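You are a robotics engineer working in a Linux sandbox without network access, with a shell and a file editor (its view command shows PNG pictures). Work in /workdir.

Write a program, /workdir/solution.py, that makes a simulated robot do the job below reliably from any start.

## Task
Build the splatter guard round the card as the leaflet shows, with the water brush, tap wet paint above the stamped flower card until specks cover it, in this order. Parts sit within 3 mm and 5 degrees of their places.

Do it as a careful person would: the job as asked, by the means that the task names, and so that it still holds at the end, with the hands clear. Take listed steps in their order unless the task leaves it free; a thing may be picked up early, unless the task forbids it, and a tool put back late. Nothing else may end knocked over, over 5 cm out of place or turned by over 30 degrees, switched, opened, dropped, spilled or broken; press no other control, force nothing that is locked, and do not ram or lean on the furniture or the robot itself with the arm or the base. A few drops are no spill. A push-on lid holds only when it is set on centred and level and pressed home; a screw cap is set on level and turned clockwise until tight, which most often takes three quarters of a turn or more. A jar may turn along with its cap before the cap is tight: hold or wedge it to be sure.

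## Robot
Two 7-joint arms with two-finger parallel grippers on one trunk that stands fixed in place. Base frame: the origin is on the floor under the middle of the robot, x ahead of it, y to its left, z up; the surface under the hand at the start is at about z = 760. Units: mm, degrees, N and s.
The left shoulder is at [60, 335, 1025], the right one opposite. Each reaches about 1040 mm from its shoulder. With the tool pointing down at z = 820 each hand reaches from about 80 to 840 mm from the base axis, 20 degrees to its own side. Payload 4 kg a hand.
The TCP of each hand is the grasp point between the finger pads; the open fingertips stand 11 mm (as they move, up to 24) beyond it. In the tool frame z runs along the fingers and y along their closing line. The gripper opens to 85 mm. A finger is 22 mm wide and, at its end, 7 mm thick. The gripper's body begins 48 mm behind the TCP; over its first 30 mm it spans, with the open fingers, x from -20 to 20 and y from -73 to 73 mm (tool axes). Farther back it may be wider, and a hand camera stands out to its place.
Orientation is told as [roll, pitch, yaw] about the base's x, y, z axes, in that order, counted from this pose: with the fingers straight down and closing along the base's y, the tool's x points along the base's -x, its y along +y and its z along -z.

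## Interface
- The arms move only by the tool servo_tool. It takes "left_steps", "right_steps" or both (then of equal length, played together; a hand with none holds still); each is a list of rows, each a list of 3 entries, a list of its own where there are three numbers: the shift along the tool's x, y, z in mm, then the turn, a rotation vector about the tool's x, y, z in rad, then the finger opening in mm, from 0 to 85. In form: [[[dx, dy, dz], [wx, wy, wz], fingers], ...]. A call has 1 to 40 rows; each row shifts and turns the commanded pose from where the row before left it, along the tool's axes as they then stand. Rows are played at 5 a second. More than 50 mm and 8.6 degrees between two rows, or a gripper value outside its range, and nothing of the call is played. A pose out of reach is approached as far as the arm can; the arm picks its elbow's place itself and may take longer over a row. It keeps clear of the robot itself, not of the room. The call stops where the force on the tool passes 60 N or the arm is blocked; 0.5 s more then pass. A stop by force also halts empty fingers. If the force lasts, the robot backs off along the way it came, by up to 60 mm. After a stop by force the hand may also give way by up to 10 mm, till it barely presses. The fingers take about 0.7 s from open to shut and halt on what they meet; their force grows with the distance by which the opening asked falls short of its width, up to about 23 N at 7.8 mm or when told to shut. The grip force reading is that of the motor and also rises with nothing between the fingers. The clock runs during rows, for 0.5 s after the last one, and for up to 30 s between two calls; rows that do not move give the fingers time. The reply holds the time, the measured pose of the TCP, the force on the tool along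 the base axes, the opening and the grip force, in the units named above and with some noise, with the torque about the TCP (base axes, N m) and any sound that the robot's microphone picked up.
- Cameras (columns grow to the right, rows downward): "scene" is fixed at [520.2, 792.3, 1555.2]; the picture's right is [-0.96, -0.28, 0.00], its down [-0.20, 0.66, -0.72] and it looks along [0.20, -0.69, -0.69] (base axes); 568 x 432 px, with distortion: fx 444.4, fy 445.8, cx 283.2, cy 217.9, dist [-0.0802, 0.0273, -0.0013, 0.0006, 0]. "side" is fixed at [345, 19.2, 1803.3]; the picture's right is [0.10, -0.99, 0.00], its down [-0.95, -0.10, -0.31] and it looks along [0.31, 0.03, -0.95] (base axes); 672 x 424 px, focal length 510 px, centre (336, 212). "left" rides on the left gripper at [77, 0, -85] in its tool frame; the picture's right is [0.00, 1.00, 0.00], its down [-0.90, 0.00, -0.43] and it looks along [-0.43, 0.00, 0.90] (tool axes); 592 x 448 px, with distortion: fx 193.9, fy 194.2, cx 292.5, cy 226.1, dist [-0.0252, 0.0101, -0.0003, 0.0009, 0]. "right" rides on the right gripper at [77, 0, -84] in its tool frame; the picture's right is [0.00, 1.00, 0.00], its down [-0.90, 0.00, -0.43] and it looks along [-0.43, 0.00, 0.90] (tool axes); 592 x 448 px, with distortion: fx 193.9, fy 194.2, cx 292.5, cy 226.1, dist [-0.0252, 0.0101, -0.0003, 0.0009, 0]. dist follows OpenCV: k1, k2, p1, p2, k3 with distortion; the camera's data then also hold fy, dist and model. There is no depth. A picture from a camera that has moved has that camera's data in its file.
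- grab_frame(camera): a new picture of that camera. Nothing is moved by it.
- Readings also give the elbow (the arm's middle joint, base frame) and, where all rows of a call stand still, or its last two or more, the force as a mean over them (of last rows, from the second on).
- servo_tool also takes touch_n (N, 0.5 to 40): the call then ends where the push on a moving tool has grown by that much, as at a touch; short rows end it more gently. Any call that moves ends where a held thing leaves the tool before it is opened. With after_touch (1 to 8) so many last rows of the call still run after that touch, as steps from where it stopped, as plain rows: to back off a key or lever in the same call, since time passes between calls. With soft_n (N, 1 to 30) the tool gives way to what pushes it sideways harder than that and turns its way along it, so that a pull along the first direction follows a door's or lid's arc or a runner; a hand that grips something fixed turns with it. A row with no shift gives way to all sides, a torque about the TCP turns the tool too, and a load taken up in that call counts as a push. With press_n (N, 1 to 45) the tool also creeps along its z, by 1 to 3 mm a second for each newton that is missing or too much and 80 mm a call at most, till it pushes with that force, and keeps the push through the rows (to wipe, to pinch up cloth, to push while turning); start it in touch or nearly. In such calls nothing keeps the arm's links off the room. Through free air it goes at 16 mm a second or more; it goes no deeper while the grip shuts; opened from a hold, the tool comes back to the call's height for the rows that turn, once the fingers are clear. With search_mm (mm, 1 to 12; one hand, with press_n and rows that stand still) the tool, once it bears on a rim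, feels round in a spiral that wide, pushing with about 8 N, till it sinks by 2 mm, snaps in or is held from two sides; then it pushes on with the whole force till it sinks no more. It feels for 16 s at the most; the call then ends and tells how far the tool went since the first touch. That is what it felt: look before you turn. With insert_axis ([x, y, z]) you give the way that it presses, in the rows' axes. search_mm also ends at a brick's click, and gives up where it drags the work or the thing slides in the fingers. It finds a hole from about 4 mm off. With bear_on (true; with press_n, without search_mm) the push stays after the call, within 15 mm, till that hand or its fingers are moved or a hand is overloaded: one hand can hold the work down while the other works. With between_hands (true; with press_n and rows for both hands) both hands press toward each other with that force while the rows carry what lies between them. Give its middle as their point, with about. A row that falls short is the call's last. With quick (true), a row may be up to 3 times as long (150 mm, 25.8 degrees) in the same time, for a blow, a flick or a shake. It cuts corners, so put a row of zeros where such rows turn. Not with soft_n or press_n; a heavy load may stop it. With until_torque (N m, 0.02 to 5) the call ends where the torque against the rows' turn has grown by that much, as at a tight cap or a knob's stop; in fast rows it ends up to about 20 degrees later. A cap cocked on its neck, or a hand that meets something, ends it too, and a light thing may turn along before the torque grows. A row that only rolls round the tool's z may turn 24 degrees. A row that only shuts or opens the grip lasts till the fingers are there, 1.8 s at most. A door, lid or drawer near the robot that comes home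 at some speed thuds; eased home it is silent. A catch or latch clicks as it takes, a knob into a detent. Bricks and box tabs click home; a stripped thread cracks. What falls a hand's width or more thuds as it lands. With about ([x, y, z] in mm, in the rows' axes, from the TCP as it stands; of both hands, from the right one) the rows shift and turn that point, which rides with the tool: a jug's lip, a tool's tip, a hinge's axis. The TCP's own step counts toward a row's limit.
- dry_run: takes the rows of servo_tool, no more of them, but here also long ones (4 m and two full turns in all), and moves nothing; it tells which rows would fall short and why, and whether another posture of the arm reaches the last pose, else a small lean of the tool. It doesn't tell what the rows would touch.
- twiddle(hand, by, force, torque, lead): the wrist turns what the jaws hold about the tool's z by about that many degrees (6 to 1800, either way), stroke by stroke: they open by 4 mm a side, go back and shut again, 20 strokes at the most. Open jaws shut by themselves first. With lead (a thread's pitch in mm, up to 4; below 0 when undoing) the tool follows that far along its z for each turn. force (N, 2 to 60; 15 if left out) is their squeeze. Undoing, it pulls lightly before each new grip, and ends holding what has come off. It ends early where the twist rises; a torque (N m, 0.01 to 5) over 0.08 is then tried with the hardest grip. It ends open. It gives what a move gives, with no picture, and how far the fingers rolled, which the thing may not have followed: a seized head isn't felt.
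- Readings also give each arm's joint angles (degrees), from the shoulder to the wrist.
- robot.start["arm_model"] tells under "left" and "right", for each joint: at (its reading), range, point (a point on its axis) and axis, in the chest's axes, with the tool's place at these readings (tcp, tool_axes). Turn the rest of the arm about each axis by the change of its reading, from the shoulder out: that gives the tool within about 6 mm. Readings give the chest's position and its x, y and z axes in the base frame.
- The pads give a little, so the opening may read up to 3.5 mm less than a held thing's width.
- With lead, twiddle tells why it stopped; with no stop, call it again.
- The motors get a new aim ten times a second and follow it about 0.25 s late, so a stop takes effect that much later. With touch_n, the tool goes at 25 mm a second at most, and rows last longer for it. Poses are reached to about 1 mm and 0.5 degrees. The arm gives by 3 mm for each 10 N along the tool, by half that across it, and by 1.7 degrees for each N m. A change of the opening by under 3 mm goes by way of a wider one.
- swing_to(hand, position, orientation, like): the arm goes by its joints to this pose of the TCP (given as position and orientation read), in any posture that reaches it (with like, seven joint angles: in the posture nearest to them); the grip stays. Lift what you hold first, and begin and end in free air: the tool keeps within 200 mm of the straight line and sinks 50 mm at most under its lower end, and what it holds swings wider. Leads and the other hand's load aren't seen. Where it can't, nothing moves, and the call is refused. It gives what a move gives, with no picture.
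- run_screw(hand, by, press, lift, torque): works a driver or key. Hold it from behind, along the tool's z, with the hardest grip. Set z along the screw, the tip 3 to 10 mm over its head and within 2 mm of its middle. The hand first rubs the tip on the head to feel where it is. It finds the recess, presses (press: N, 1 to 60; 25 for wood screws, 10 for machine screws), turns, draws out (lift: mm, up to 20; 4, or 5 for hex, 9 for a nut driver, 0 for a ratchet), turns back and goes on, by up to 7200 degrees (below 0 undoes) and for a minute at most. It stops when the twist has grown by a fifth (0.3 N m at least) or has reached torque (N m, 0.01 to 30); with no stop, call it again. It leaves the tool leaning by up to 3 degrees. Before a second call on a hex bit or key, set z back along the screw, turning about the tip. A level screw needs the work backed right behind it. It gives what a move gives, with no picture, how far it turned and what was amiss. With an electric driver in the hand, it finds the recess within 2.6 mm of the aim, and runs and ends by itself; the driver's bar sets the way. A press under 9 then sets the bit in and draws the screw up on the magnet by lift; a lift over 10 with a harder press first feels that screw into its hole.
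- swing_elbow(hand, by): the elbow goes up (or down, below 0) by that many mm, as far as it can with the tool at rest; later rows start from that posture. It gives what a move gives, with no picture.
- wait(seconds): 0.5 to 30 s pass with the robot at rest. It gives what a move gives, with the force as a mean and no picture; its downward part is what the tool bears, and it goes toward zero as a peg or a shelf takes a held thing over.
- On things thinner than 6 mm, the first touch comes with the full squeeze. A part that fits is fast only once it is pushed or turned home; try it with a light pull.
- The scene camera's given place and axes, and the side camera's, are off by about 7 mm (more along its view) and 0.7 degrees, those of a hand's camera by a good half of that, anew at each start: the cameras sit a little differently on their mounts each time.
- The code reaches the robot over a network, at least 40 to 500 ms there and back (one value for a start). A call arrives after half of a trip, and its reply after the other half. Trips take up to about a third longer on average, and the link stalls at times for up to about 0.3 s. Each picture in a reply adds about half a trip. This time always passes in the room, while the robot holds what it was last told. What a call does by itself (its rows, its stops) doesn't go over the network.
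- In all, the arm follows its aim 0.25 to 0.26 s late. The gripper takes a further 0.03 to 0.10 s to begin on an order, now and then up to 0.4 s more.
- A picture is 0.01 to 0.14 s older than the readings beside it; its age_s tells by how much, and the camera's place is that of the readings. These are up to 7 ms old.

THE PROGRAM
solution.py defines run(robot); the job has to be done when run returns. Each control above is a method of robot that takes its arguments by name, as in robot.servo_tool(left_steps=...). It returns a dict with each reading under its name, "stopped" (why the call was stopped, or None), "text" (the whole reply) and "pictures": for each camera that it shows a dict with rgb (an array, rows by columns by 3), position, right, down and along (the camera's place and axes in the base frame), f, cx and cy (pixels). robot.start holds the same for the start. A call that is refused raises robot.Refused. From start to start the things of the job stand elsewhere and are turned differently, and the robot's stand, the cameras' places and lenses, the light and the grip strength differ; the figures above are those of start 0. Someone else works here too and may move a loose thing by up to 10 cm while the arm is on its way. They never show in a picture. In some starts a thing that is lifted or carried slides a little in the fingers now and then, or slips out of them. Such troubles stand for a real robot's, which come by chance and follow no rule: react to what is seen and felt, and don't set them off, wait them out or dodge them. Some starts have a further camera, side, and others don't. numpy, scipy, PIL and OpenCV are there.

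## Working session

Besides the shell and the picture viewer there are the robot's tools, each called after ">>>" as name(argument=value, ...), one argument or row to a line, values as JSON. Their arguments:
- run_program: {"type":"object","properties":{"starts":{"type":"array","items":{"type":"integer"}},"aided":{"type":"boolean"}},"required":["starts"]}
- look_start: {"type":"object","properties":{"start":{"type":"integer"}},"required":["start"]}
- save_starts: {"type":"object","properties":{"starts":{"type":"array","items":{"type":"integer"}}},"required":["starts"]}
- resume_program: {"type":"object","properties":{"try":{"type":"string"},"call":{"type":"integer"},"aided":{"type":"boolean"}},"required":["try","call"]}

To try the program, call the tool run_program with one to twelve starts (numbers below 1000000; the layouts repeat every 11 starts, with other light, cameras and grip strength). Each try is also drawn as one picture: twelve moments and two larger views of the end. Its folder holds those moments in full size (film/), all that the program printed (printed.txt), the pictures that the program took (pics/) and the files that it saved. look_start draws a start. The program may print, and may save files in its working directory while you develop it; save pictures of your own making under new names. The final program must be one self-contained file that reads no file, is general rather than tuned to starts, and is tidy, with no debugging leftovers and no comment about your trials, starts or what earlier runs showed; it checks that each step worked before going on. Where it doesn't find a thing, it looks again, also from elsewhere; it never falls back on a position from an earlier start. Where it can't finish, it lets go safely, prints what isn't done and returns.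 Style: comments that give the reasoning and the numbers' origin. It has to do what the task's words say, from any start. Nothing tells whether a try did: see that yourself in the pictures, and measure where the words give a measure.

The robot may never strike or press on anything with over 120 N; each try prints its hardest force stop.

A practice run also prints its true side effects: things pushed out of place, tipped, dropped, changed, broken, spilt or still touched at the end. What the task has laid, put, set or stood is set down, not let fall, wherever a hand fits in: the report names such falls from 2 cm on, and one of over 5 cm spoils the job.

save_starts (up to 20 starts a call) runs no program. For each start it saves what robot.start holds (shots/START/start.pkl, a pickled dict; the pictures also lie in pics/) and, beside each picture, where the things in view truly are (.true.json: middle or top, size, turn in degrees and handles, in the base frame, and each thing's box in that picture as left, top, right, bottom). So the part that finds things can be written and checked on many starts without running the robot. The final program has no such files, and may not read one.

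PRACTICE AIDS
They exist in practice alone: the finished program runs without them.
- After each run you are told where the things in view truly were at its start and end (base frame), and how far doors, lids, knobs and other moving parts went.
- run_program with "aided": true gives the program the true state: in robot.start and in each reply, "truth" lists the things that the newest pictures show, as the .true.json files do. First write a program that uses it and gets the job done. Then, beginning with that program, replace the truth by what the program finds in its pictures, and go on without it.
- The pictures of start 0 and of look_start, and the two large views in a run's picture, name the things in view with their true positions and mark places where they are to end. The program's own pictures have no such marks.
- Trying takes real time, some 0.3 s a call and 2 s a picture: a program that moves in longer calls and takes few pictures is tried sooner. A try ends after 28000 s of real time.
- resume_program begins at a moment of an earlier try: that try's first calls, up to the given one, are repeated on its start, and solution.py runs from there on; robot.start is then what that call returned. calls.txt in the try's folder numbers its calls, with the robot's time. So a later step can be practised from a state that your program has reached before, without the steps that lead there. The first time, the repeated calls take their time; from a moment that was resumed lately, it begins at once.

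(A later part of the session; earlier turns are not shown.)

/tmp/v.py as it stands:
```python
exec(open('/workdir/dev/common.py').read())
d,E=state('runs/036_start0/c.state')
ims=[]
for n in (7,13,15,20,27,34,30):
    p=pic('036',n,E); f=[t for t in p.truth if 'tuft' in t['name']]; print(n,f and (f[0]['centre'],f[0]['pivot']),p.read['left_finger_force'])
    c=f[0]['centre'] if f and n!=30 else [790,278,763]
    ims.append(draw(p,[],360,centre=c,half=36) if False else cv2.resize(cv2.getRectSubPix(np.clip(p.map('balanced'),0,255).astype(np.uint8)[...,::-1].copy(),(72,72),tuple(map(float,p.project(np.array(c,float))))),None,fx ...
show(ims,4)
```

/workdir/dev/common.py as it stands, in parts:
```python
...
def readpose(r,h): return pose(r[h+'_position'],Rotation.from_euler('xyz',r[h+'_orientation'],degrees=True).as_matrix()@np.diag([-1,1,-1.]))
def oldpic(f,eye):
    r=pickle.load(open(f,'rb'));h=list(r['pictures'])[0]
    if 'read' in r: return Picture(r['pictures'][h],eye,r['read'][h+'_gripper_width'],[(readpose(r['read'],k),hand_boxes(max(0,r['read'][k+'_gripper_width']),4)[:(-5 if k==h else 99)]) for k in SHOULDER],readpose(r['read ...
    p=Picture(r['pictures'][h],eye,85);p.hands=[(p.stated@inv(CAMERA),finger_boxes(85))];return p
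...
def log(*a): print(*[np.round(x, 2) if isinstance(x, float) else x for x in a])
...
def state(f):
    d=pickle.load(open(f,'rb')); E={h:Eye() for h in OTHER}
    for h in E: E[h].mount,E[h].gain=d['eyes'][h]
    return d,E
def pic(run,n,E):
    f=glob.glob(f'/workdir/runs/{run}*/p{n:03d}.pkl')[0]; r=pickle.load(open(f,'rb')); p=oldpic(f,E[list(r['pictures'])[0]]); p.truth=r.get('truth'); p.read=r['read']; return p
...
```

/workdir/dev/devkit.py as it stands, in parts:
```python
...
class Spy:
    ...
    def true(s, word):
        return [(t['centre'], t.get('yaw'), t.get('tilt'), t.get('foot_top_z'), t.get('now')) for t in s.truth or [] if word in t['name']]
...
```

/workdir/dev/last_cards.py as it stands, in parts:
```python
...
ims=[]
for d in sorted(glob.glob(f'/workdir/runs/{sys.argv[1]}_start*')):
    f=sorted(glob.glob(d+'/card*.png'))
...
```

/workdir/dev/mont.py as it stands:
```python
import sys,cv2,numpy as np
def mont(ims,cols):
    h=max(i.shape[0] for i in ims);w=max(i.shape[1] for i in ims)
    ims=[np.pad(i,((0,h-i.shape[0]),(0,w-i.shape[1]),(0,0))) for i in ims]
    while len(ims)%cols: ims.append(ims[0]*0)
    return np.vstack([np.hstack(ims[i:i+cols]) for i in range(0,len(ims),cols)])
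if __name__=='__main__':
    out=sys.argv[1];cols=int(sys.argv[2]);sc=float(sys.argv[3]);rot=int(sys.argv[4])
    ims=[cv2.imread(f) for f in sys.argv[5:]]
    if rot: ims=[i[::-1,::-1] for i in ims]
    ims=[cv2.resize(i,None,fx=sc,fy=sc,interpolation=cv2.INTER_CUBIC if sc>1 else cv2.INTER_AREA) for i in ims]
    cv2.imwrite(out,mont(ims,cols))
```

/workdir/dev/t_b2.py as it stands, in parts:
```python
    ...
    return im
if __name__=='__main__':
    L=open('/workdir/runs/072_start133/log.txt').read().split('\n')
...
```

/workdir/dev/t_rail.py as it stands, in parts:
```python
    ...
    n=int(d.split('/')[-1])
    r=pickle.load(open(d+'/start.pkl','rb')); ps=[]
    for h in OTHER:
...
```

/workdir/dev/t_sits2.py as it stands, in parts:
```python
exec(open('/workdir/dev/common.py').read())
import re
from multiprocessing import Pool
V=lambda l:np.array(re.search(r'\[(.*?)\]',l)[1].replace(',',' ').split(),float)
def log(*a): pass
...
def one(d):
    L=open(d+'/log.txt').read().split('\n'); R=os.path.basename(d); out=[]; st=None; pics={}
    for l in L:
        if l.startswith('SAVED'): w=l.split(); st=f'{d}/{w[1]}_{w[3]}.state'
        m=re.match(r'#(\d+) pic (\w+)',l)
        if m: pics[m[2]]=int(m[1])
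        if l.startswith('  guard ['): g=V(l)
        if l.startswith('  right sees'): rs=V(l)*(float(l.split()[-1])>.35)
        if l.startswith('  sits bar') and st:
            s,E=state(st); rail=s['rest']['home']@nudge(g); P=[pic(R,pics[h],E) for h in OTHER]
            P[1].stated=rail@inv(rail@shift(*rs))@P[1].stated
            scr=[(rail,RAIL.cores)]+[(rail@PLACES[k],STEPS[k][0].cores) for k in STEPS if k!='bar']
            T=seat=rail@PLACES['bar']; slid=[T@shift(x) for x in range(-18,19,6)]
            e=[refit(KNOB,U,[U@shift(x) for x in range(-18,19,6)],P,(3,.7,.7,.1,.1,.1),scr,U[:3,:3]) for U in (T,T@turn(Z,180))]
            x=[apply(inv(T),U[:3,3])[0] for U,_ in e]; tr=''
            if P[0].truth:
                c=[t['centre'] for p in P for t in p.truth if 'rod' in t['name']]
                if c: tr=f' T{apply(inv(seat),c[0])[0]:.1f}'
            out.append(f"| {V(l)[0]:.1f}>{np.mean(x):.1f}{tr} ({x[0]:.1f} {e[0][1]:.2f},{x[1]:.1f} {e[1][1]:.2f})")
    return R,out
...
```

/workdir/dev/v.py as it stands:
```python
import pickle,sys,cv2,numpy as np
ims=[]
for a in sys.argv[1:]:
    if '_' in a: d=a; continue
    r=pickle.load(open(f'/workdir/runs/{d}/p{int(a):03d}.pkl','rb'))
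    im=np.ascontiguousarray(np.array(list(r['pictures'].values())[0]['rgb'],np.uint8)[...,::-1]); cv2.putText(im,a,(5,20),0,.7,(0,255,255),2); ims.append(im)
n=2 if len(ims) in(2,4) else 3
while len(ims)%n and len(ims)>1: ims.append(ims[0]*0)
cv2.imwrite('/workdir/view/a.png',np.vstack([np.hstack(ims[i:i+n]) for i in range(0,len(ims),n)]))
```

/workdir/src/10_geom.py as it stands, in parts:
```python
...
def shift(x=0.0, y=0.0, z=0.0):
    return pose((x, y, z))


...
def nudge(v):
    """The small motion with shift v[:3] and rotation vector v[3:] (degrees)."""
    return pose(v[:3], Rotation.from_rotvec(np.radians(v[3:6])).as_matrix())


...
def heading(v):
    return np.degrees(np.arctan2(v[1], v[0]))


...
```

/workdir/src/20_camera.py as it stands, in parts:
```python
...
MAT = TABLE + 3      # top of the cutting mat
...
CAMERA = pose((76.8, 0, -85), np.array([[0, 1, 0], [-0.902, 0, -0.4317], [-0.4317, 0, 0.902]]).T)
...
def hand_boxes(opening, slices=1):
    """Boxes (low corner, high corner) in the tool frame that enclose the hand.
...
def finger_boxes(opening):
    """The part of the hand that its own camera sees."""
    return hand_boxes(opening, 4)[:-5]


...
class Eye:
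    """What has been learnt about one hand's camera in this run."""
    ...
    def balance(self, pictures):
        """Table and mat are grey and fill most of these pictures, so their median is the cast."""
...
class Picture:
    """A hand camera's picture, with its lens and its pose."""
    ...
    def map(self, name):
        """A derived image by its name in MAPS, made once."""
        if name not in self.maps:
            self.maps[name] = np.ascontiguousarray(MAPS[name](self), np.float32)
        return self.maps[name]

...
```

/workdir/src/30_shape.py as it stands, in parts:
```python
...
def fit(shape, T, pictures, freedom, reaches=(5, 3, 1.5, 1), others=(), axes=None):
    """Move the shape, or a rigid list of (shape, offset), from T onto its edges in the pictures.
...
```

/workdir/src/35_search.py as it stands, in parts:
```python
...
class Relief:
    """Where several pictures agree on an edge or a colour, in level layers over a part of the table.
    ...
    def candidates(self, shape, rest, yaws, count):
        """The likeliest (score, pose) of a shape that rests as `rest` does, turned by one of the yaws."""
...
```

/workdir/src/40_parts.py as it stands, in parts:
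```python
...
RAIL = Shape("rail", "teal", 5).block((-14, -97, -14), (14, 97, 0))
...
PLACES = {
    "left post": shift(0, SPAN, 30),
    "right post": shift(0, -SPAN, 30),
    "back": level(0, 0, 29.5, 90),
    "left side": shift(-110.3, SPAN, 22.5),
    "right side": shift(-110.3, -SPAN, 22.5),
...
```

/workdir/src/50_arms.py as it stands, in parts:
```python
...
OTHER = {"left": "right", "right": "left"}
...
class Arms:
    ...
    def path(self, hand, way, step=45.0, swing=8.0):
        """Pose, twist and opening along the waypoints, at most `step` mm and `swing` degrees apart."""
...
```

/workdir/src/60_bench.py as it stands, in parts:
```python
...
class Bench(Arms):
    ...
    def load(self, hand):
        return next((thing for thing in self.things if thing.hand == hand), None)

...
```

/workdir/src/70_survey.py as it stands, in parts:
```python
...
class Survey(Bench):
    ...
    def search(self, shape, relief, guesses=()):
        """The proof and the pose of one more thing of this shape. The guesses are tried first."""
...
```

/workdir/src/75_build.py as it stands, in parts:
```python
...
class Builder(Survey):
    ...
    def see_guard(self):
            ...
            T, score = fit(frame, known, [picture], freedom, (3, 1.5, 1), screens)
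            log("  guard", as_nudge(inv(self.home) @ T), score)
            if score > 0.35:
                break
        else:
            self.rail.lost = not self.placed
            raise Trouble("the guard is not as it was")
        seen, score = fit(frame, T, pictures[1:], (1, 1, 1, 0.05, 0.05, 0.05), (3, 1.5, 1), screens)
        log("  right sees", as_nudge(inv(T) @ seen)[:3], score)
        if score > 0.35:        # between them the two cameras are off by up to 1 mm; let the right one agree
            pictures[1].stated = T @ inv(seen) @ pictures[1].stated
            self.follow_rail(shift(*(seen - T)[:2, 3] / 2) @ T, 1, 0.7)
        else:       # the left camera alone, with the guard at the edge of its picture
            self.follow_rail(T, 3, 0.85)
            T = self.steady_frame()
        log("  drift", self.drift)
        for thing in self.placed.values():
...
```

```bash
cd /workdir; cat > dev/t_abs.py <<'E'
exec(open('/workdir/dev/common.py').read())
import re
V=lambda l:np.array(re.search(r'\[(.*?)\]',l)[1].replace(',',' ').split(),float)
for d in sorted(glob.glob(f'/workdir/runs/{sys.argv[1]}_start*')):
    f=glob.glob(d+'/bar_*.state')
    if not f: continue
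    home=state(f[0])[0]['rest']['home']; o=[]
    for l in open(d+'/log.txt'):
        if l.startswith('plan rod'): o.append(l.split('rpy')[1][:18])
        if l.startswith('  guard ['): g=V(l)
        if l.startswith('  right sees'): both=float(l.split()[-1])>.35
        if l.startswith('  drift'): dr=V(l); T=home@nudge(g if both else dr)
        if l.startswith('  sits bar'): o.append((T@PLACES['bar']@nudge(V(l)))[:2,3].round(1))
    S=home@nudge(dr); print(d[-3:],'home',home[:2,3].round(1),round(heading(home[:3,0]),2),'steady',S[:2,3].round(1),round(heading(S[:3,0]),2),*o)
E
python3 dev/t_abs.py 080; ls start0/pics; python3 - <<'E'
import json,glob
for f in glob.glob('/workdir/shots/22/pics/*.true.json')[:1]:
    d=json.load(open(f)); 
    for t in (d if isinstance(d,list) else d.get('things',d)): 
        if 'rail' in str(t) or 'rod' in str(t): print(t)
E
```

```text
224 home [825.7 228.7] -0.05 steady [826.7 228.6] -0.08 [180. -40. 180.]', [647.1 228.1] [647.6 228.5] [647.3 229. ]
225 home [776.1 229.2] 0.18 steady [775.7 229.5] -0.1 [180.  20. 180.]', [595.8 228.9] [595.1 228.6] [595.4 228. ]
226 home [775.7 228.4] 0.24 steady [776.8 228.6] 0.58 [180. -20. 180.]', [596.1 227.2] [596.1 227.3] [596.1 227.2]
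227 home [825.7 179. ] 0.03 steady [824.8 179.7] -0.38 [-158.8   18.7 -17 [645.3 180.7] [645.1 180.5] [645.3 181.1]
228 home [776.1 278.8] 0.04 steady [775.6 279. ] -0.18 [180.  40. 180.]', [595.5 280.3] [595.5 279.6] [595.3 279. ]
229 home [775.7 179.3] 0.18 steady [775.7 178.6] 0.4 [180.  40. 180.]', [596.3 178.4] [595.8 177.3] [596.3 176.6] [596.2 177.1]
230 home [775.3 228.8] -0.05 steady [775.6 228.9] -0.01 [180.  40. 180.]', [596.1 230.4] [596.  228.7] [595.8 228.6]
232 home [776.4 278.4] -0.14 steady [775.7 278.3] -0.12 [180.  20. 180.]', [595.3 278.3] [595.2 278.6] [595.3 278.7]
233 home [825.9 179.3] 0.17 steady [825.9 178.6] 0.16 [-154.6   37.2 -16 [645.7 178.2] [645.8 176.7] [645.8 176.7]
234 home [775.7 178.4] -0.05 steady [776.1 178.3] -0.17 [180. -40. 180.]', [595.9 179. ] [595.9 178.6] [595.8 179.3]
235 home [826.2 228.9] -0.04 steady [825.8 228.8] 0.25 [180. -40. 180.]', [646.2 230.1] [646.9 229.3] [646.7 229.6]
000_left.json
000_left.png
000_right.json
000_right.png
000_scene.json
000_scene.png
000_side.json
000_side.png
{'name': 'wooden tapping rod', 'centre': [687.0, -186.0, 786.0], 'size': [18.0, 18.0, 208.0], 'yaw': -90.0, 'tilt': 90, 'foot_top_z': [776.0, 796.0], 'box': [441, 154, 463, 236]}
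```

```bash
cd /workdir; head -30 runs/080_start231/log.txt | cut -c1-220; python3 dev/v.py 080_start231 1 2 22 23 13 14
```

```text
#1 pic left 
#2 pic right 
#3 t3.7  L12 [553.4, -133.8, 1003.8] F[-0.1, -0.1, -0.4] w85.2 q[43, 67, -22, 1, 22, 112, 116] e1194 R12 [613.8, -531.7, 1024.7] F[-0.5, -0.4, -1.1] w85.2 q[-41, 53, -65, 49, 47, 99, 154] e1285  {'left hand out of reach,
#4 pic left 
#5 pic right 
#6 t7.2  L11 [504.9, -283.0, 920.3] F[0.0, 0.7, 0.1] w85.2 q[64, 61, -3, 37, 31, 71, 28] e1232 R11 [629.1, -636.7, 940.0] F[-0.1, 1.0, 0.4] w85.2 q[-68, 50, -61, 84, 44, 42, 102] e1298   
#7 pic left 
#8 pic right 
#9 t9.5  L9 [518.2, -283.9, 928.2] F[0.4, 0.1, 0.2] w85.2 q[63, 75, 7, 1, 17, 95, 37] e1133 R9 [588.2, -640.5, 956.1] F[-0.3, -0.3, -0.5] w85.2 q[-70, 52, -64, 74, 33, 61, 104] e1286  {'left hand out of reach, approached
#10 pic left 
#11 pic right 
#12 t11.2  L13 [519.2, -282.9, 927.2] F[-0.4, 0.5, 1.2] w85.2 q[63, 75, 8, 1, 17, 94, 36] e1133 R13 [580.1, -643.4, 952.7] F[0.2, -0.4, -0.2] w85.2 q[-70, 53, -63, 71, 30, 64, 100] e1280  {'left hand out of reach, approa
#13 pic left 
#14 pic right 
#15 t15.8  L16 [604.8, -174.0, 950.1] F[-0.8, 0.7, 0.5] w85.2 q[28, 52, -8, 53, -27, 59, -21] e1281 R16 [671.0, -525.7, 971.2] F[0.0, -0.2, -0.2] w85.2 q[-9, 48, -16, 59, 48, 80, -13] e1309   
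#16 pic left 
#17 pic right 
#18 t19.0  L10 [586.2, -214.7, 890.2] F[0.6, 0.4, 0.7] w85.2 q[63, 52, 28, 65, -19, 38, -88] e1281 R10 [651.5, -566.9, 910.3] F[0.1, 0.6, -0.4] w85.2 q[-30, 36, -16, 94, 36, 26, -60] e1369   
#19 pic left 
#20 pic right 
#21 t21.7  L8 [514.9, -274.6, 961.3] F[0.0, -0.9, 0.9] w85.2 q[70, 64, 44, 25, -20, 82, -143] e1207 R8 [699.3, -626.2, 980.7] F[0.3, -0.9, 0.0] w85.2 q[-42, 45, -25, 61, 8, 54, -67] e1323   
#22 pic left 
#23 pic right 
cal [(4, 0.28409654762910697), (0, inf)]
#24 t32.0  L33 [426.3, -213.4, 988.9] F[-0.1, -0.8, -0.1] w85.2 q[56, 55, 2, 30, -2, 96, 95] e1266 R33 [651.0, -567.6, 1010.1] F[0.0, 0.6, 0.9] w85.2 q[-35, 58, -58, 34, 47, 101, 156] e1253   cpu2.4
#25 pic left 
#26 pic right 
#27 t35.2  L10 [564.8, -242.9, 921.1] F[0.5, -0.1, -0.3] w85.2 q[66, 60, 24, 41, 5, 64, 42] e1234 R10 [630.1, -597.8, 940.4] F[0.8, 0.3, -0.5] w85.2 q[-66, 47, -60, 88, 44, 40, 98] e1312   
#28 pic left 
#29 pic right 
```

View /workdir/view/a.png

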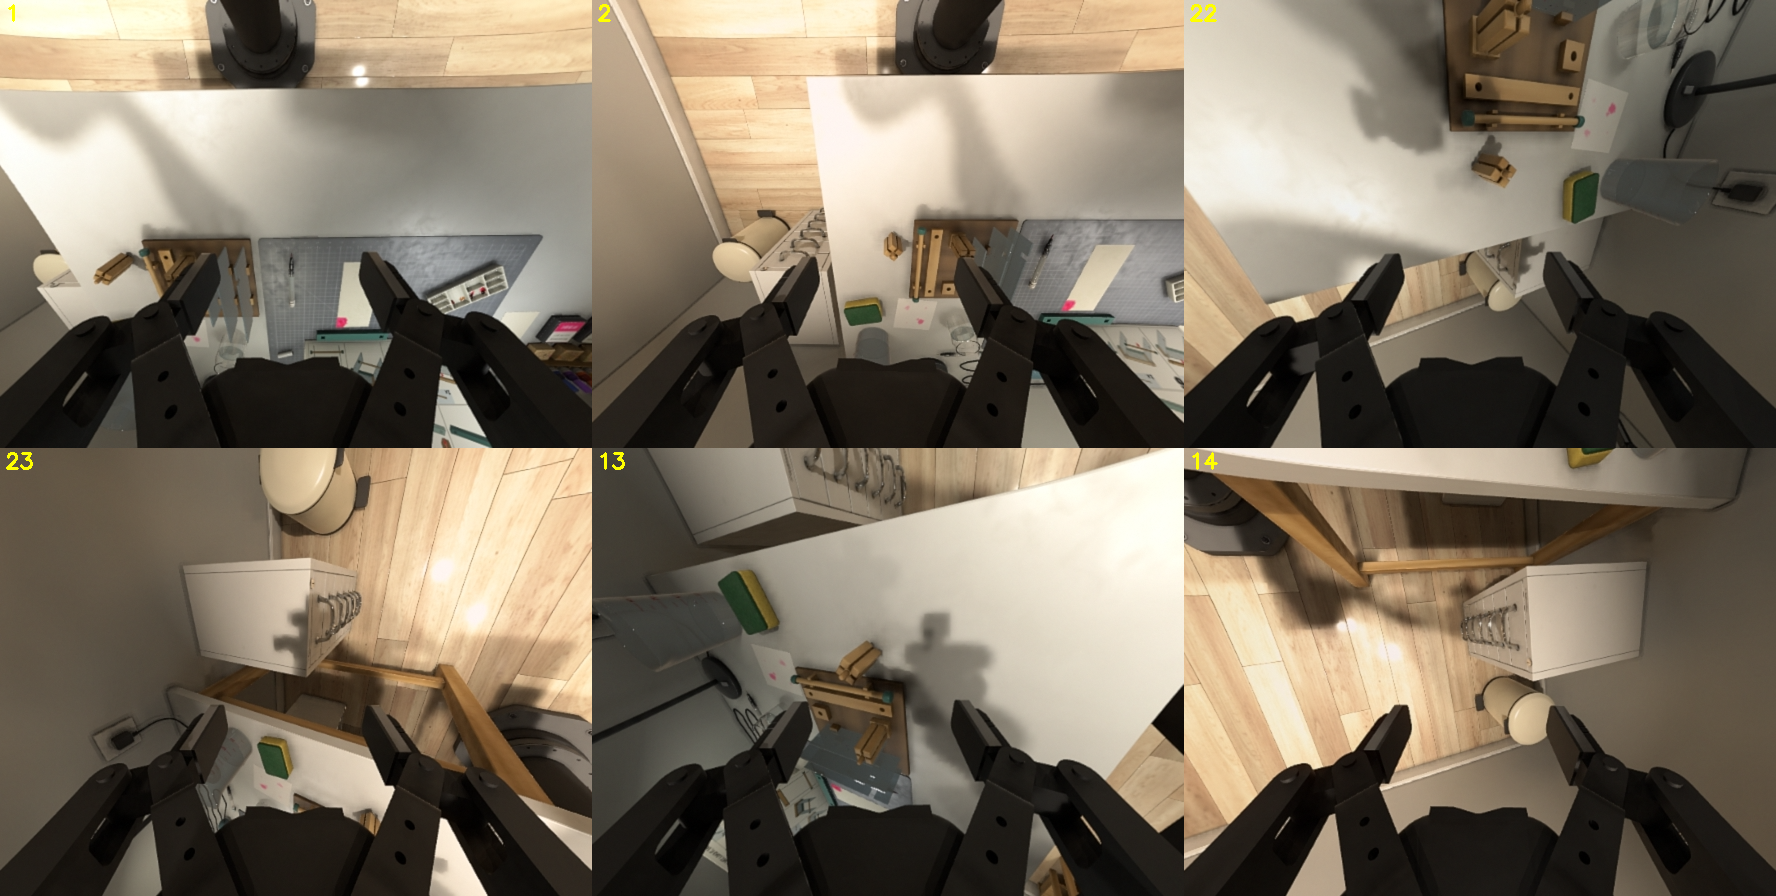

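```bash
cd /workdir; cat > dev/t_spot.py <<'E'
exec(open('/workdir/dev/common.py').read())
from multiprocessing import Pool
def load(d):
    E={h:Eye() for h in OTHER}
    if 'shots' in d:
        r=pickle.load(open(d+'/start.pkl','rb'))
        return [Picture(r['pictures'][h],E[h],85,[(readpose(r,h),finger_boxes(85)),(readpose(r,OTHER[h]),hand_boxes(85,4))],readpose(r,h)@CAMERA) for h in OTHER]
    return [pic(os.path.basename(d)+'/../'+os.path.basename(d),n,E) for n in (1,2)]
def one(d):
    try: P=load(d)
    except Exception as e: return d+' '+repr(e)
    for p in P: p.eye.balance([p])
    relief = Relief(P, (450, -450), (1050, 650), 4); o=[]
    for c,T in relief.candidates(RAIL, shift(z=MAT + 14), range(-45, 46, 3), 4):
        T,s=fit(RAIL, T, P, (6, 20, 2, 0.2, 0.2, 3), (16, 10, 5, 3, 2))
        e=[fit(RAIL, T, [p], (6, 20, 2, 0.2, 0.2, 3), (16, 10, 5, 3, 2))[1] for p in P]
        o.append(f'({T[0,3]:.0f},{T[1,3]:.0f},{heading(T[:3,0]):.0f}) {c:.2f} {s:.2f} {e[0]:.2f} {e[1]:.2f} |')
    return d[-12:]+' '+' '.join(o)
if __name__=='__main__':
  with Pool(8) as p:
    for o in p.map(one,sum((sorted(glob.glob('/workdir/'+a)) for a in sys.argv[1:]),[])): print(o)
E
python3 dev/t_spot.py 'runs/080_*' 'runs/077_*' 'runs/073_*' 'shots/*' | cut -c1-170
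```

```text
080_start224 (822,226,0) 0.32 0.59 0.93 0.70 | (819,290,0) 0.08 0.31 0.63 0.34 | (798,-355,5) 0.05 0.13 0.24 0.12 | (799,-354,3) 0.04 0.13 0.21 0.10 |
080_start225 (779,232,-0) 0.22 0.69 0.98 0.90 | (754,-421,18) 0.08 0.17 0.14 0.22 | (766,-339,14) 0.06 0.15 0.18 0.21 | (784,-416,14) 0.06 0.17 0.16 0.39 |
080_start226 (777,226,-1) 0.32 0.65 0.66 0.85 | (777,226,-1) 0.30 0.64 0.65 0.86 | (762,-411,32) 0.07 0.10 0.06 0.22 | (748,-418,15) 0.06 0.16 0.13 0.33 |
080_start227 (828,162,0) 0.26 0.36 0.60 0.61 | (827,185,-2) 0.18 0.63 0.89 0.69 | (828,-464,30) 0.04 0.11 0.08 0.15 | (815,-465,27) 0.03 0.10 0.08 0.11 |
080_start228 (778,283,-1) 0.53 0.45 0.82 0.50 | (778,283,-1) 0.51 0.45 0.82 0.52 | (782,306,2) 0.47 0.27 0.28 0.36 | (752,-293,-0) 0.08 0.08 0.14 0.08 |
080_start229 (773,175,0) 0.31 0.43 0.85 0.55 | (774,175,0) 0.30 0.42 0.85 0.56 | (783,-459,32) 0.04 0.08 0.08 0.13 | (774,-394,10) 0.04 0.12 0.17 0.13 |
080_start230 (775,222,-0) 0.43 0.62 0.79 0.73 | (775,222,-0) 0.41 0.62 0.78 0.73 | (761,-414,29) 0.06 0.10 0.07 0.20 | (734,-356,31) 0.05 0.07 0.09 0.08 |
080_start231 (846,-291,10) 0.04 0.15 0.00 0.19 | (867,-323,34) 0.03 0.10 0.00 0.11 | (867,279,1) 0.03 0.47 0.87 0.68 | (879,-285,1) 0.03 0.10 0.00 0.14 |
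080_start232 (781,279,0) 0.57 0.74 0.96 0.89 | (779,194,-0) 0.11 0.38 0.37 0.54 | (791,-367,13) 0.07 0.22 0.15 0.34 | (756,-375,18) 0.06 0.17 0.15 0.21 |
080_start233 (824,178,-0) 0.24 0.75 0.73 0.84 | (825,200,-0) 0.22 0.45 0.50 0.75 | (826,255,-1) 0.06 0.33 0.42 0.36 | (760,-385,33) 0.02 0.04 0.04 0.07 |
080_start234 (783,182,0) 0.24 0.93 0.99 0.86 | (785,163,-0) 0.22 0.75 0.72 0.74 | (785,163,-0) 0.21 0.75 0.72 0.74 | (784,120,-0) 0.14 0.59 0.51 0.56 |
080_start235 (835,229,-0) 0.24 0.93 0.93 0.00 | (836,209,-0) 0.21 0.66 0.66 0.00 | (836,252,-0) 0.19 0.63 0.67 0.35 | (800,-430,13) 0.08 0.18 0.14 0.29 |
077_start212 (784,176,2) 0.27 0.59 0.99 0.91 | (777,176,-0) 0.25 0.67 0.99 0.91 | (777,198,-0) 0.22 0.44 0.71 0.63 | (776,112,0) 0.14 0.35 0.53 0.56 |
077_start213 (827,213,-0) 0.25 0.48 0.32 0.62 | (829,238,0) 0.12 0.60 0.47 0.79 | (802,-340,1) 0.05 0.11 0.22 0.15 | (777,-346,23) 0.04 0.11 0.16 0.05 |
077_start214 (782,229,0) 0.45 0.77 0.88 0.84 | (755,-432,15) 0.07 0.21 0.20 0.22 | (738,-363,12) 0.07 0.11 0.15 0.14 | (779,-351,8) 0.07 0.12 0.15 0.17 |
077_start215 (778,229,0) 0.36 0.74 0.93 0.61 | (776,137,1) 0.10 0.31 0.34 0.27 | (750,-427,17) 0.08 0.15 0.14 0.20 | (730,-350,12) 0.07 0.11 0.14 0.14 |
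077_start216 (833,179,0) 0.24 0.69 0.82 0.58 | (829,191,4) 0.23 0.45 0.82 0.75 | (800,-416,33) 0.03 0.11 0.12 0.11 | (803,-451,15) 0.03 0.16 0.12 0.21 |
077_start217 (781,275,0) 0.40 0.48 0.87 0.42 | (754,-381,18) 0.08 0.14 0.15 0.27 | (736,-316,19) 0.07 0.11 0.15 0.09 | (770,-304,16) 0.06 0.12 0.17 0.12 |
077_start218 (767,170,0) 0.41 0.60 0.89 0.63 | (763,-455,30) 0.04 0.08 0.09 0.11 | (718,-390,20) 0.03 0.11 0.17 0.17 | (727,-392,33) 0.03 0.09 0.10 0.10 |
077_start219 (780,225,-0) 0.34 0.53 0.93 0.27 | (744,-381,28) 0.06 0.08 0.07 0.10 | (777,-369,13) 0.06 0.18 0.18 0.17 | (788,-424,13) 0.05 0.21 0.17 0.32 |
077_start220 (864,255,-0) 0.17 0.70 0.70 0.00 | (864,277,-0) 0.16 0.84 0.86 0.00 | (859,-355,33) 0.03 0.13 0.17 0.10 | (829,-291,14) 0.02 0.09 0.16 0.17 |
077_start221 (781,278,-1) 0.21 0.79 0.83 0.80 | (781,278,-1) 0.20 0.79 0.83 0.91 | (780,244,-1) 0.20 0.58 0.55 0.67 | (755,-356,19) 0.04 0.11 0.13 0.19 |
077_start222 (826,162,-0) 0.18 0.53 0.69 0.61 | (825,183,-0) 0.11 0.69 0.98 0.78 | (826,206,-0) 0.08 0.52 0.84 0.78 | (807,-459,29) 0.06 0.11 0.07 0.19 |
077_start223 (780,163,-0) 0.34 0.50 0.71 0.78 | (780,182,-0) 0.30 0.58 0.97 0.77 | (783,265,-0) 0.05 0.34 0.74 0.35 | (799,64,25) 0.04 0.13 0.13 0.14 |
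073_start200 (844,163,-0) 0.05 0.60 0.60 0.70 | (844,141,-0) 0.04 0.48 0.51 0.64 | (846,186,-1) 0.03 0.71 0.85 0.69 |
073_start201 (769,175,1) 0.18 0.38 0.89 0.70 | (780,230,-8) 0.05 0.28 0.61 0.53 | (735,-384,13) 0.02 0.18 0.43 0.18 | (764,-452,29) 0.02 0.12 0.00 0.16 |
073_start202 (837,236,0) 0.23 0.47 0.66 0.40 | (836,242,0) 0.21 0.47 0.66 0.39 | (837,209,-0) 0.21 0.39 0.50 0.38 | (837,307,0) 0.06 0.30 0.52 0.22 |
073_start203 (774,231,0) 0.34 0.54 0.87 0.60 | (737,-354,9) 0.07 0.15 0.14 0.15 | (728,-359,28) 0.06 0.08 0.09 0.13 | (766,-346,12) 0.06 0.13 0.19 0.21 |
073_start204 (779,209,0) 0.45 0.58 0.64 0.52 | (769,-349,12) 0.06 0.10 0.17 0.17 | (752,-361,32) 0.05 0.07 0.06 0.07 | (750,-425,12) 0.05 0.16 0.14 0.19 |
073_start205 (826,156,-0) 0.13 0.41 0.63 0.61 | (826,178,-0) 0.12 0.52 0.90 0.66 |
073_start206 (781,256,1) 0.26 0.37 0.71 0.50 | (782,279,0) 0.25 0.55 0.94 0.71 | (782,214,1) 0.13 0.26 0.50 0.34 | (773,177,-4) 0.07 0.17 0.32 0.33 |
073_start207 (767,181,-0) 0.41 0.46 0.91 0.68 | (768,97,-1) 0.08 0.23 0.42 0.25 | (768,-456,29) 0.04 0.08 0.09 0.11 | (728,-392,33) 0.03 0.08 0.12 0.08 |
073_start208 (778,225,0) 0.24 0.72 0.99 0.38 | (778,263,0) 0.14 0.49 0.84 0.27 | (773,-374,26) 0.05 0.07 0.08 0.07 | (785,-423,12) 0.05 0.22 0.17 0.33 |
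073_start209 (877,255,1) 0.17 0.53 0.56 0.58 | (875,280,1) 0.14 0.63 0.78 0.67 | (857,-372,13) 0.05 0.19 0.15 0.31 | (843,-302,11) 0.05 0.18 0.19 0.21 |
073_start210 (772,258,0) 0.57 0.46 0.84 0.33 | (766,-298,12) 0.07 0.15 0.17 0.12 | (746,-378,16) 0.07 0.15 0.16 0.20 | (728,-310,11) 0.06 0.14 0.18 0.11 |
073_start211 (833,184,-0) 0.37 0.53 0.28 0.81 | (828,161,5) 0.36 0.25 0.41 0.52 | (820,-460,29) 0.04 0.07 0.08 0.11 | (831,43,-2) 0.03 0.16 0.09 0.41 |
kdir/shots/0 (889,276,-0) 0.24 0.67 0.92 0.31 | (890,288,-1) 0.24 0.58 0.90 0.31 | (853,-320,12) 0.06 0.16 0.20 0.13 | (851,-316,11) 0.06 0.16 0.21 0.12 |
kdir/shots/1 (783,256,0) 0.23 0.54 0.65 0.47 | (783,256,0) 0.23 0.55 0.66 0.48 | (783,279,-0) 0.23 0.77 0.87 0.73 | (758,-382,17) 0.05 0.14 0.13 0.27 |
dir/shots/10 (779,225,0) 0.48 0.78 0.74 0.89 | (749,-433,12) 0.06 0.10 0.14 0.21 | (748,-414,14) 0.05 0.11 0.14 0.21 | (736,-367,8) 0.05 0.10 0.12 0.12 |
dir/shots/11 (872,276,-3) 0.15 0.60 0.89 0.76 | (872,276,-3) 0.11 0.60 0.89 0.77 | (872,276,-3) 0.10 0.60 0.89 0.77 | (873,298,-3) 0.07 0.57 0.80 0.84 |
dir/shots/12 (779,274,-1) 0.40 0.56 0.90 0.89 | (794,-371,21) 0.05 0.13 0.16 0.26 | (754,-322,35) 0.04 0.08 0.08 0.08 | (740,-317,17) 0.04 0.15 0.16 0.11 |
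dir/shots/13 (819,181,-0) 0.63 0.72 0.90 0.62 | (825,168,-0) 0.60 0.56 0.92 0.42 | (819,181,-0) 0.59 0.72 0.90 0.62 | (849,65,26) 0.04 0.11 0.12 0.08 |
dir/shots/14 (777,169,-5) 0.38 0.38 0.83 0.73 | (777,170,-5) 0.38 0.38 0.82 0.73 | (783,-467,14) 0.05 0.15 0.14 0.21 | (725,-393,22) 0.04 0.11 0.11 0.14 |
dir/shots/15 (839,217,-2) 0.19 0.20 0.26 0.42 | (833,239,-1) 0.15 0.29 0.32 0.49 | (839,261,1) 0.11 0.26 0.32 0.39 | (797,-335,1) 0.04 0.09 0.15 0.10 |
dir/shots/16 (782,230,0) 0.56 0.77 0.91 0.75 | (779,226,0) 0.54 0.67 0.90 0.75 | (735,-356,11) 0.08 0.13 0.15 0.15 | (777,-343,5) 0.07 0.11 0.17 0.17 |
dir/shots/17 (777,228,1) 0.60 0.57 0.63 0.81 | (737,-352,10) 0.05 0.12 0.14 0.12 | (774,-350,-9) 0.05 0.06 0.08 0.05 | (747,-350,1) 0.05 0.09 0.10 0.09 |
dir/shots/18 (838,180,-0) 0.27 0.62 0.80 0.38 | (838,266,-0) 0.07 0.37 0.61 0.20 | (828,-471,30) 0.03 0.07 0.11 0.09 | (786,-385,27) 0.02 0.07 0.10 0.07 |
dir/shots/19 (783,277,1) 0.56 0.85 0.98 0.90 | (783,277,1) 0.55 0.85 0.98 0.90 | (732,-307,11) 0.10 0.15 0.15 0.17 | (733,-308,11) 0.09 0.14 0.15 0.17 |
kdir/shots/2 (830,179,0) 0.32 0.51 0.83 0.60 | (830,179,0) 0.31 0.51 0.83 0.63 | (829,212,0) 0.13 0.34 0.69 0.33 |
dir/shots/20 (775,179,0) 0.25 0.94 0.96 0.92 | (775,179,-0) 0.25 0.94 0.96 0.93 | (775,157,1) 0.23 0.71 0.69 0.74 | (775,114,-0) 0.13 0.53 0.51 0.53 |
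dir/shots/21 (783,231,0) 0.34 0.63 0.89 0.83 | (768,-413,29) 0.05 0.10 0.08 0.17 | (753,-419,12) 0.05 0.13 0.13 0.23 | (782,-341,4) 0.03 0.10 0.11 0.15 |
dir/shots/22 (882,283,3) 0.15 0.60 0.75 0.46 | (881,283,2) 0.14 0.61 0.74 0.46 | (852,-279,11) 0.03 0.19 0.00 0.19 | (867,-354,13) 0.02 0.14 0.00 0.16 |
dir/shots/24 (827,179,-0) 0.23 0.89 0.96 0.70 | (827,179,-0) 0.23 0.89 0.96 0.81 | (827,191,-0) 0.18 0.79 0.96 0.82 | (827,253,-1) 0.05 0.54 0.72 0.43 |
kdir/shots/3 (775,174,-0) 0.26 0.45 0.81 0.38 | (776,243,-0) 0.05 0.26 0.64 0.22 | (786,-468,29) 0.03 0.09 0.08 0.15 | (764,-458,30) 0.03 0.08 0.09 0.19 |
dir/shots/33 (874,283,-0) 0.24 0.87 0.87 0.00 | (874,283,-0) 0.22 0.87 0.87 0.00 | (873,305,-0) 0.19 0.63 0.64 0.00 | (835,-299,32) 0.05 0.11 0.09 0.13 |
dir/shots/35 (832,179,-0) 0.25 0.72 0.89 0.60 | (833,190,-1) 0.23 0.63 0.89 0.61 | (832,245,0) 0.07 0.38 0.46 0.34 | (832,274,-0) 0.04 0.35 0.45 0.31 |
kdir/shots/4 (833,210,-1) 0.08 0.30 0.65 0.30 | (833,150,-1) 0.05 0.27 0.37 0.31 | (832,143,-1) 0.05 0.25 0.35 0.30 | (833,129,-1) 0.05 0.23 0.27 0.29 |
dir/shots/44 (879,270,0) 0.25 0.57 0.91 0.75 | (836,-299,11) 0.03 0.18 0.61 0.22 | (865,-293,10) 0.03 0.20 0.00 0.21 | (848,-361,11) 0.03 0.18 0.14 0.26 |
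dir/shots/46 (826,177,-0) 0.44 0.53 0.99 0.84 | (826,177,-0) 0.42 0.53 0.99 0.84 | (828,154,-0) 0.35 0.38 0.70 0.63 | (810,-427,28) 0.03 0.08 0.07 0.08 |
kdir/shots/5 (780,204,-0) 0.09 0.52 0.60 0.37 | (779,178,-0) 0.08 0.45 0.48 0.34 | (780,204,-0) 0.08 0.51 0.60 0.37 | (778,226,1) 0.07 0.64 0.86 0.38 |
dir/shots/55 (878,254,-0) 0.10 0.60 0.60 0.00 | (878,277,-0) 0.07 0.85 0.85 0.00 | (855,-364,21) 0.02 0.22 0.39 0.23 |
dir/shots/57 (816,177,1) 0.23 0.41 0.61 0.84 | (836,-458,31) 0.03 0.14 0.09 0.16 | (816,-463,26) 0.03 0.10 0.09 0.25 | (773,-403,33) 0.02 0.10 0.09 0.11 |
kdir/shots/6 (785,219,0) 0.35 0.47 0.88 0.67 | (755,-424,15) 0.07 0.16 0.15 0.24 | (735,-354,17) 0.06 0.14 0.19 0.08 | (764,-421,28) 0.06 0.12 0.12 0.12 |
dir/shots/66 (891,260,1) 0.13 0.53 0.61 0.27 | (856,-324,17) 0.06 0.16 0.13 0.19 | (853,-321,14) 0.05 0.14 0.17 0.20 | (892,204,0) 0.04 0.37 0.34 0.27 |
kdir/shots/7 (823,188,0) 0.35 0.43 0.93 0.65 | (812,-454,26) 0.03 0.12 0.15 0.10 | (851,70,32) 0.02 0.15 0.14 0.18 |
kdir/shots/8 (786,283,-0) 0.36 0.85 0.91 0.92 | (731,-303,11) 0.10 0.14 0.13 0.18 | (731,-303,12) 0.09 0.15 0.13 0.18 | (769,-292,11) 0.09 0.17 0.16 0.22 |
kdir/shots/9 (773,175,0) 0.45 0.50 0.98 0.86 | (773,82,-0) 0.11 0.24 0.35 0.26 | (725,-413,34) 0.03 0.06 0.09 0.09 | (776,-470,29) 0.03 0.13 0.07 0.20 |
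```

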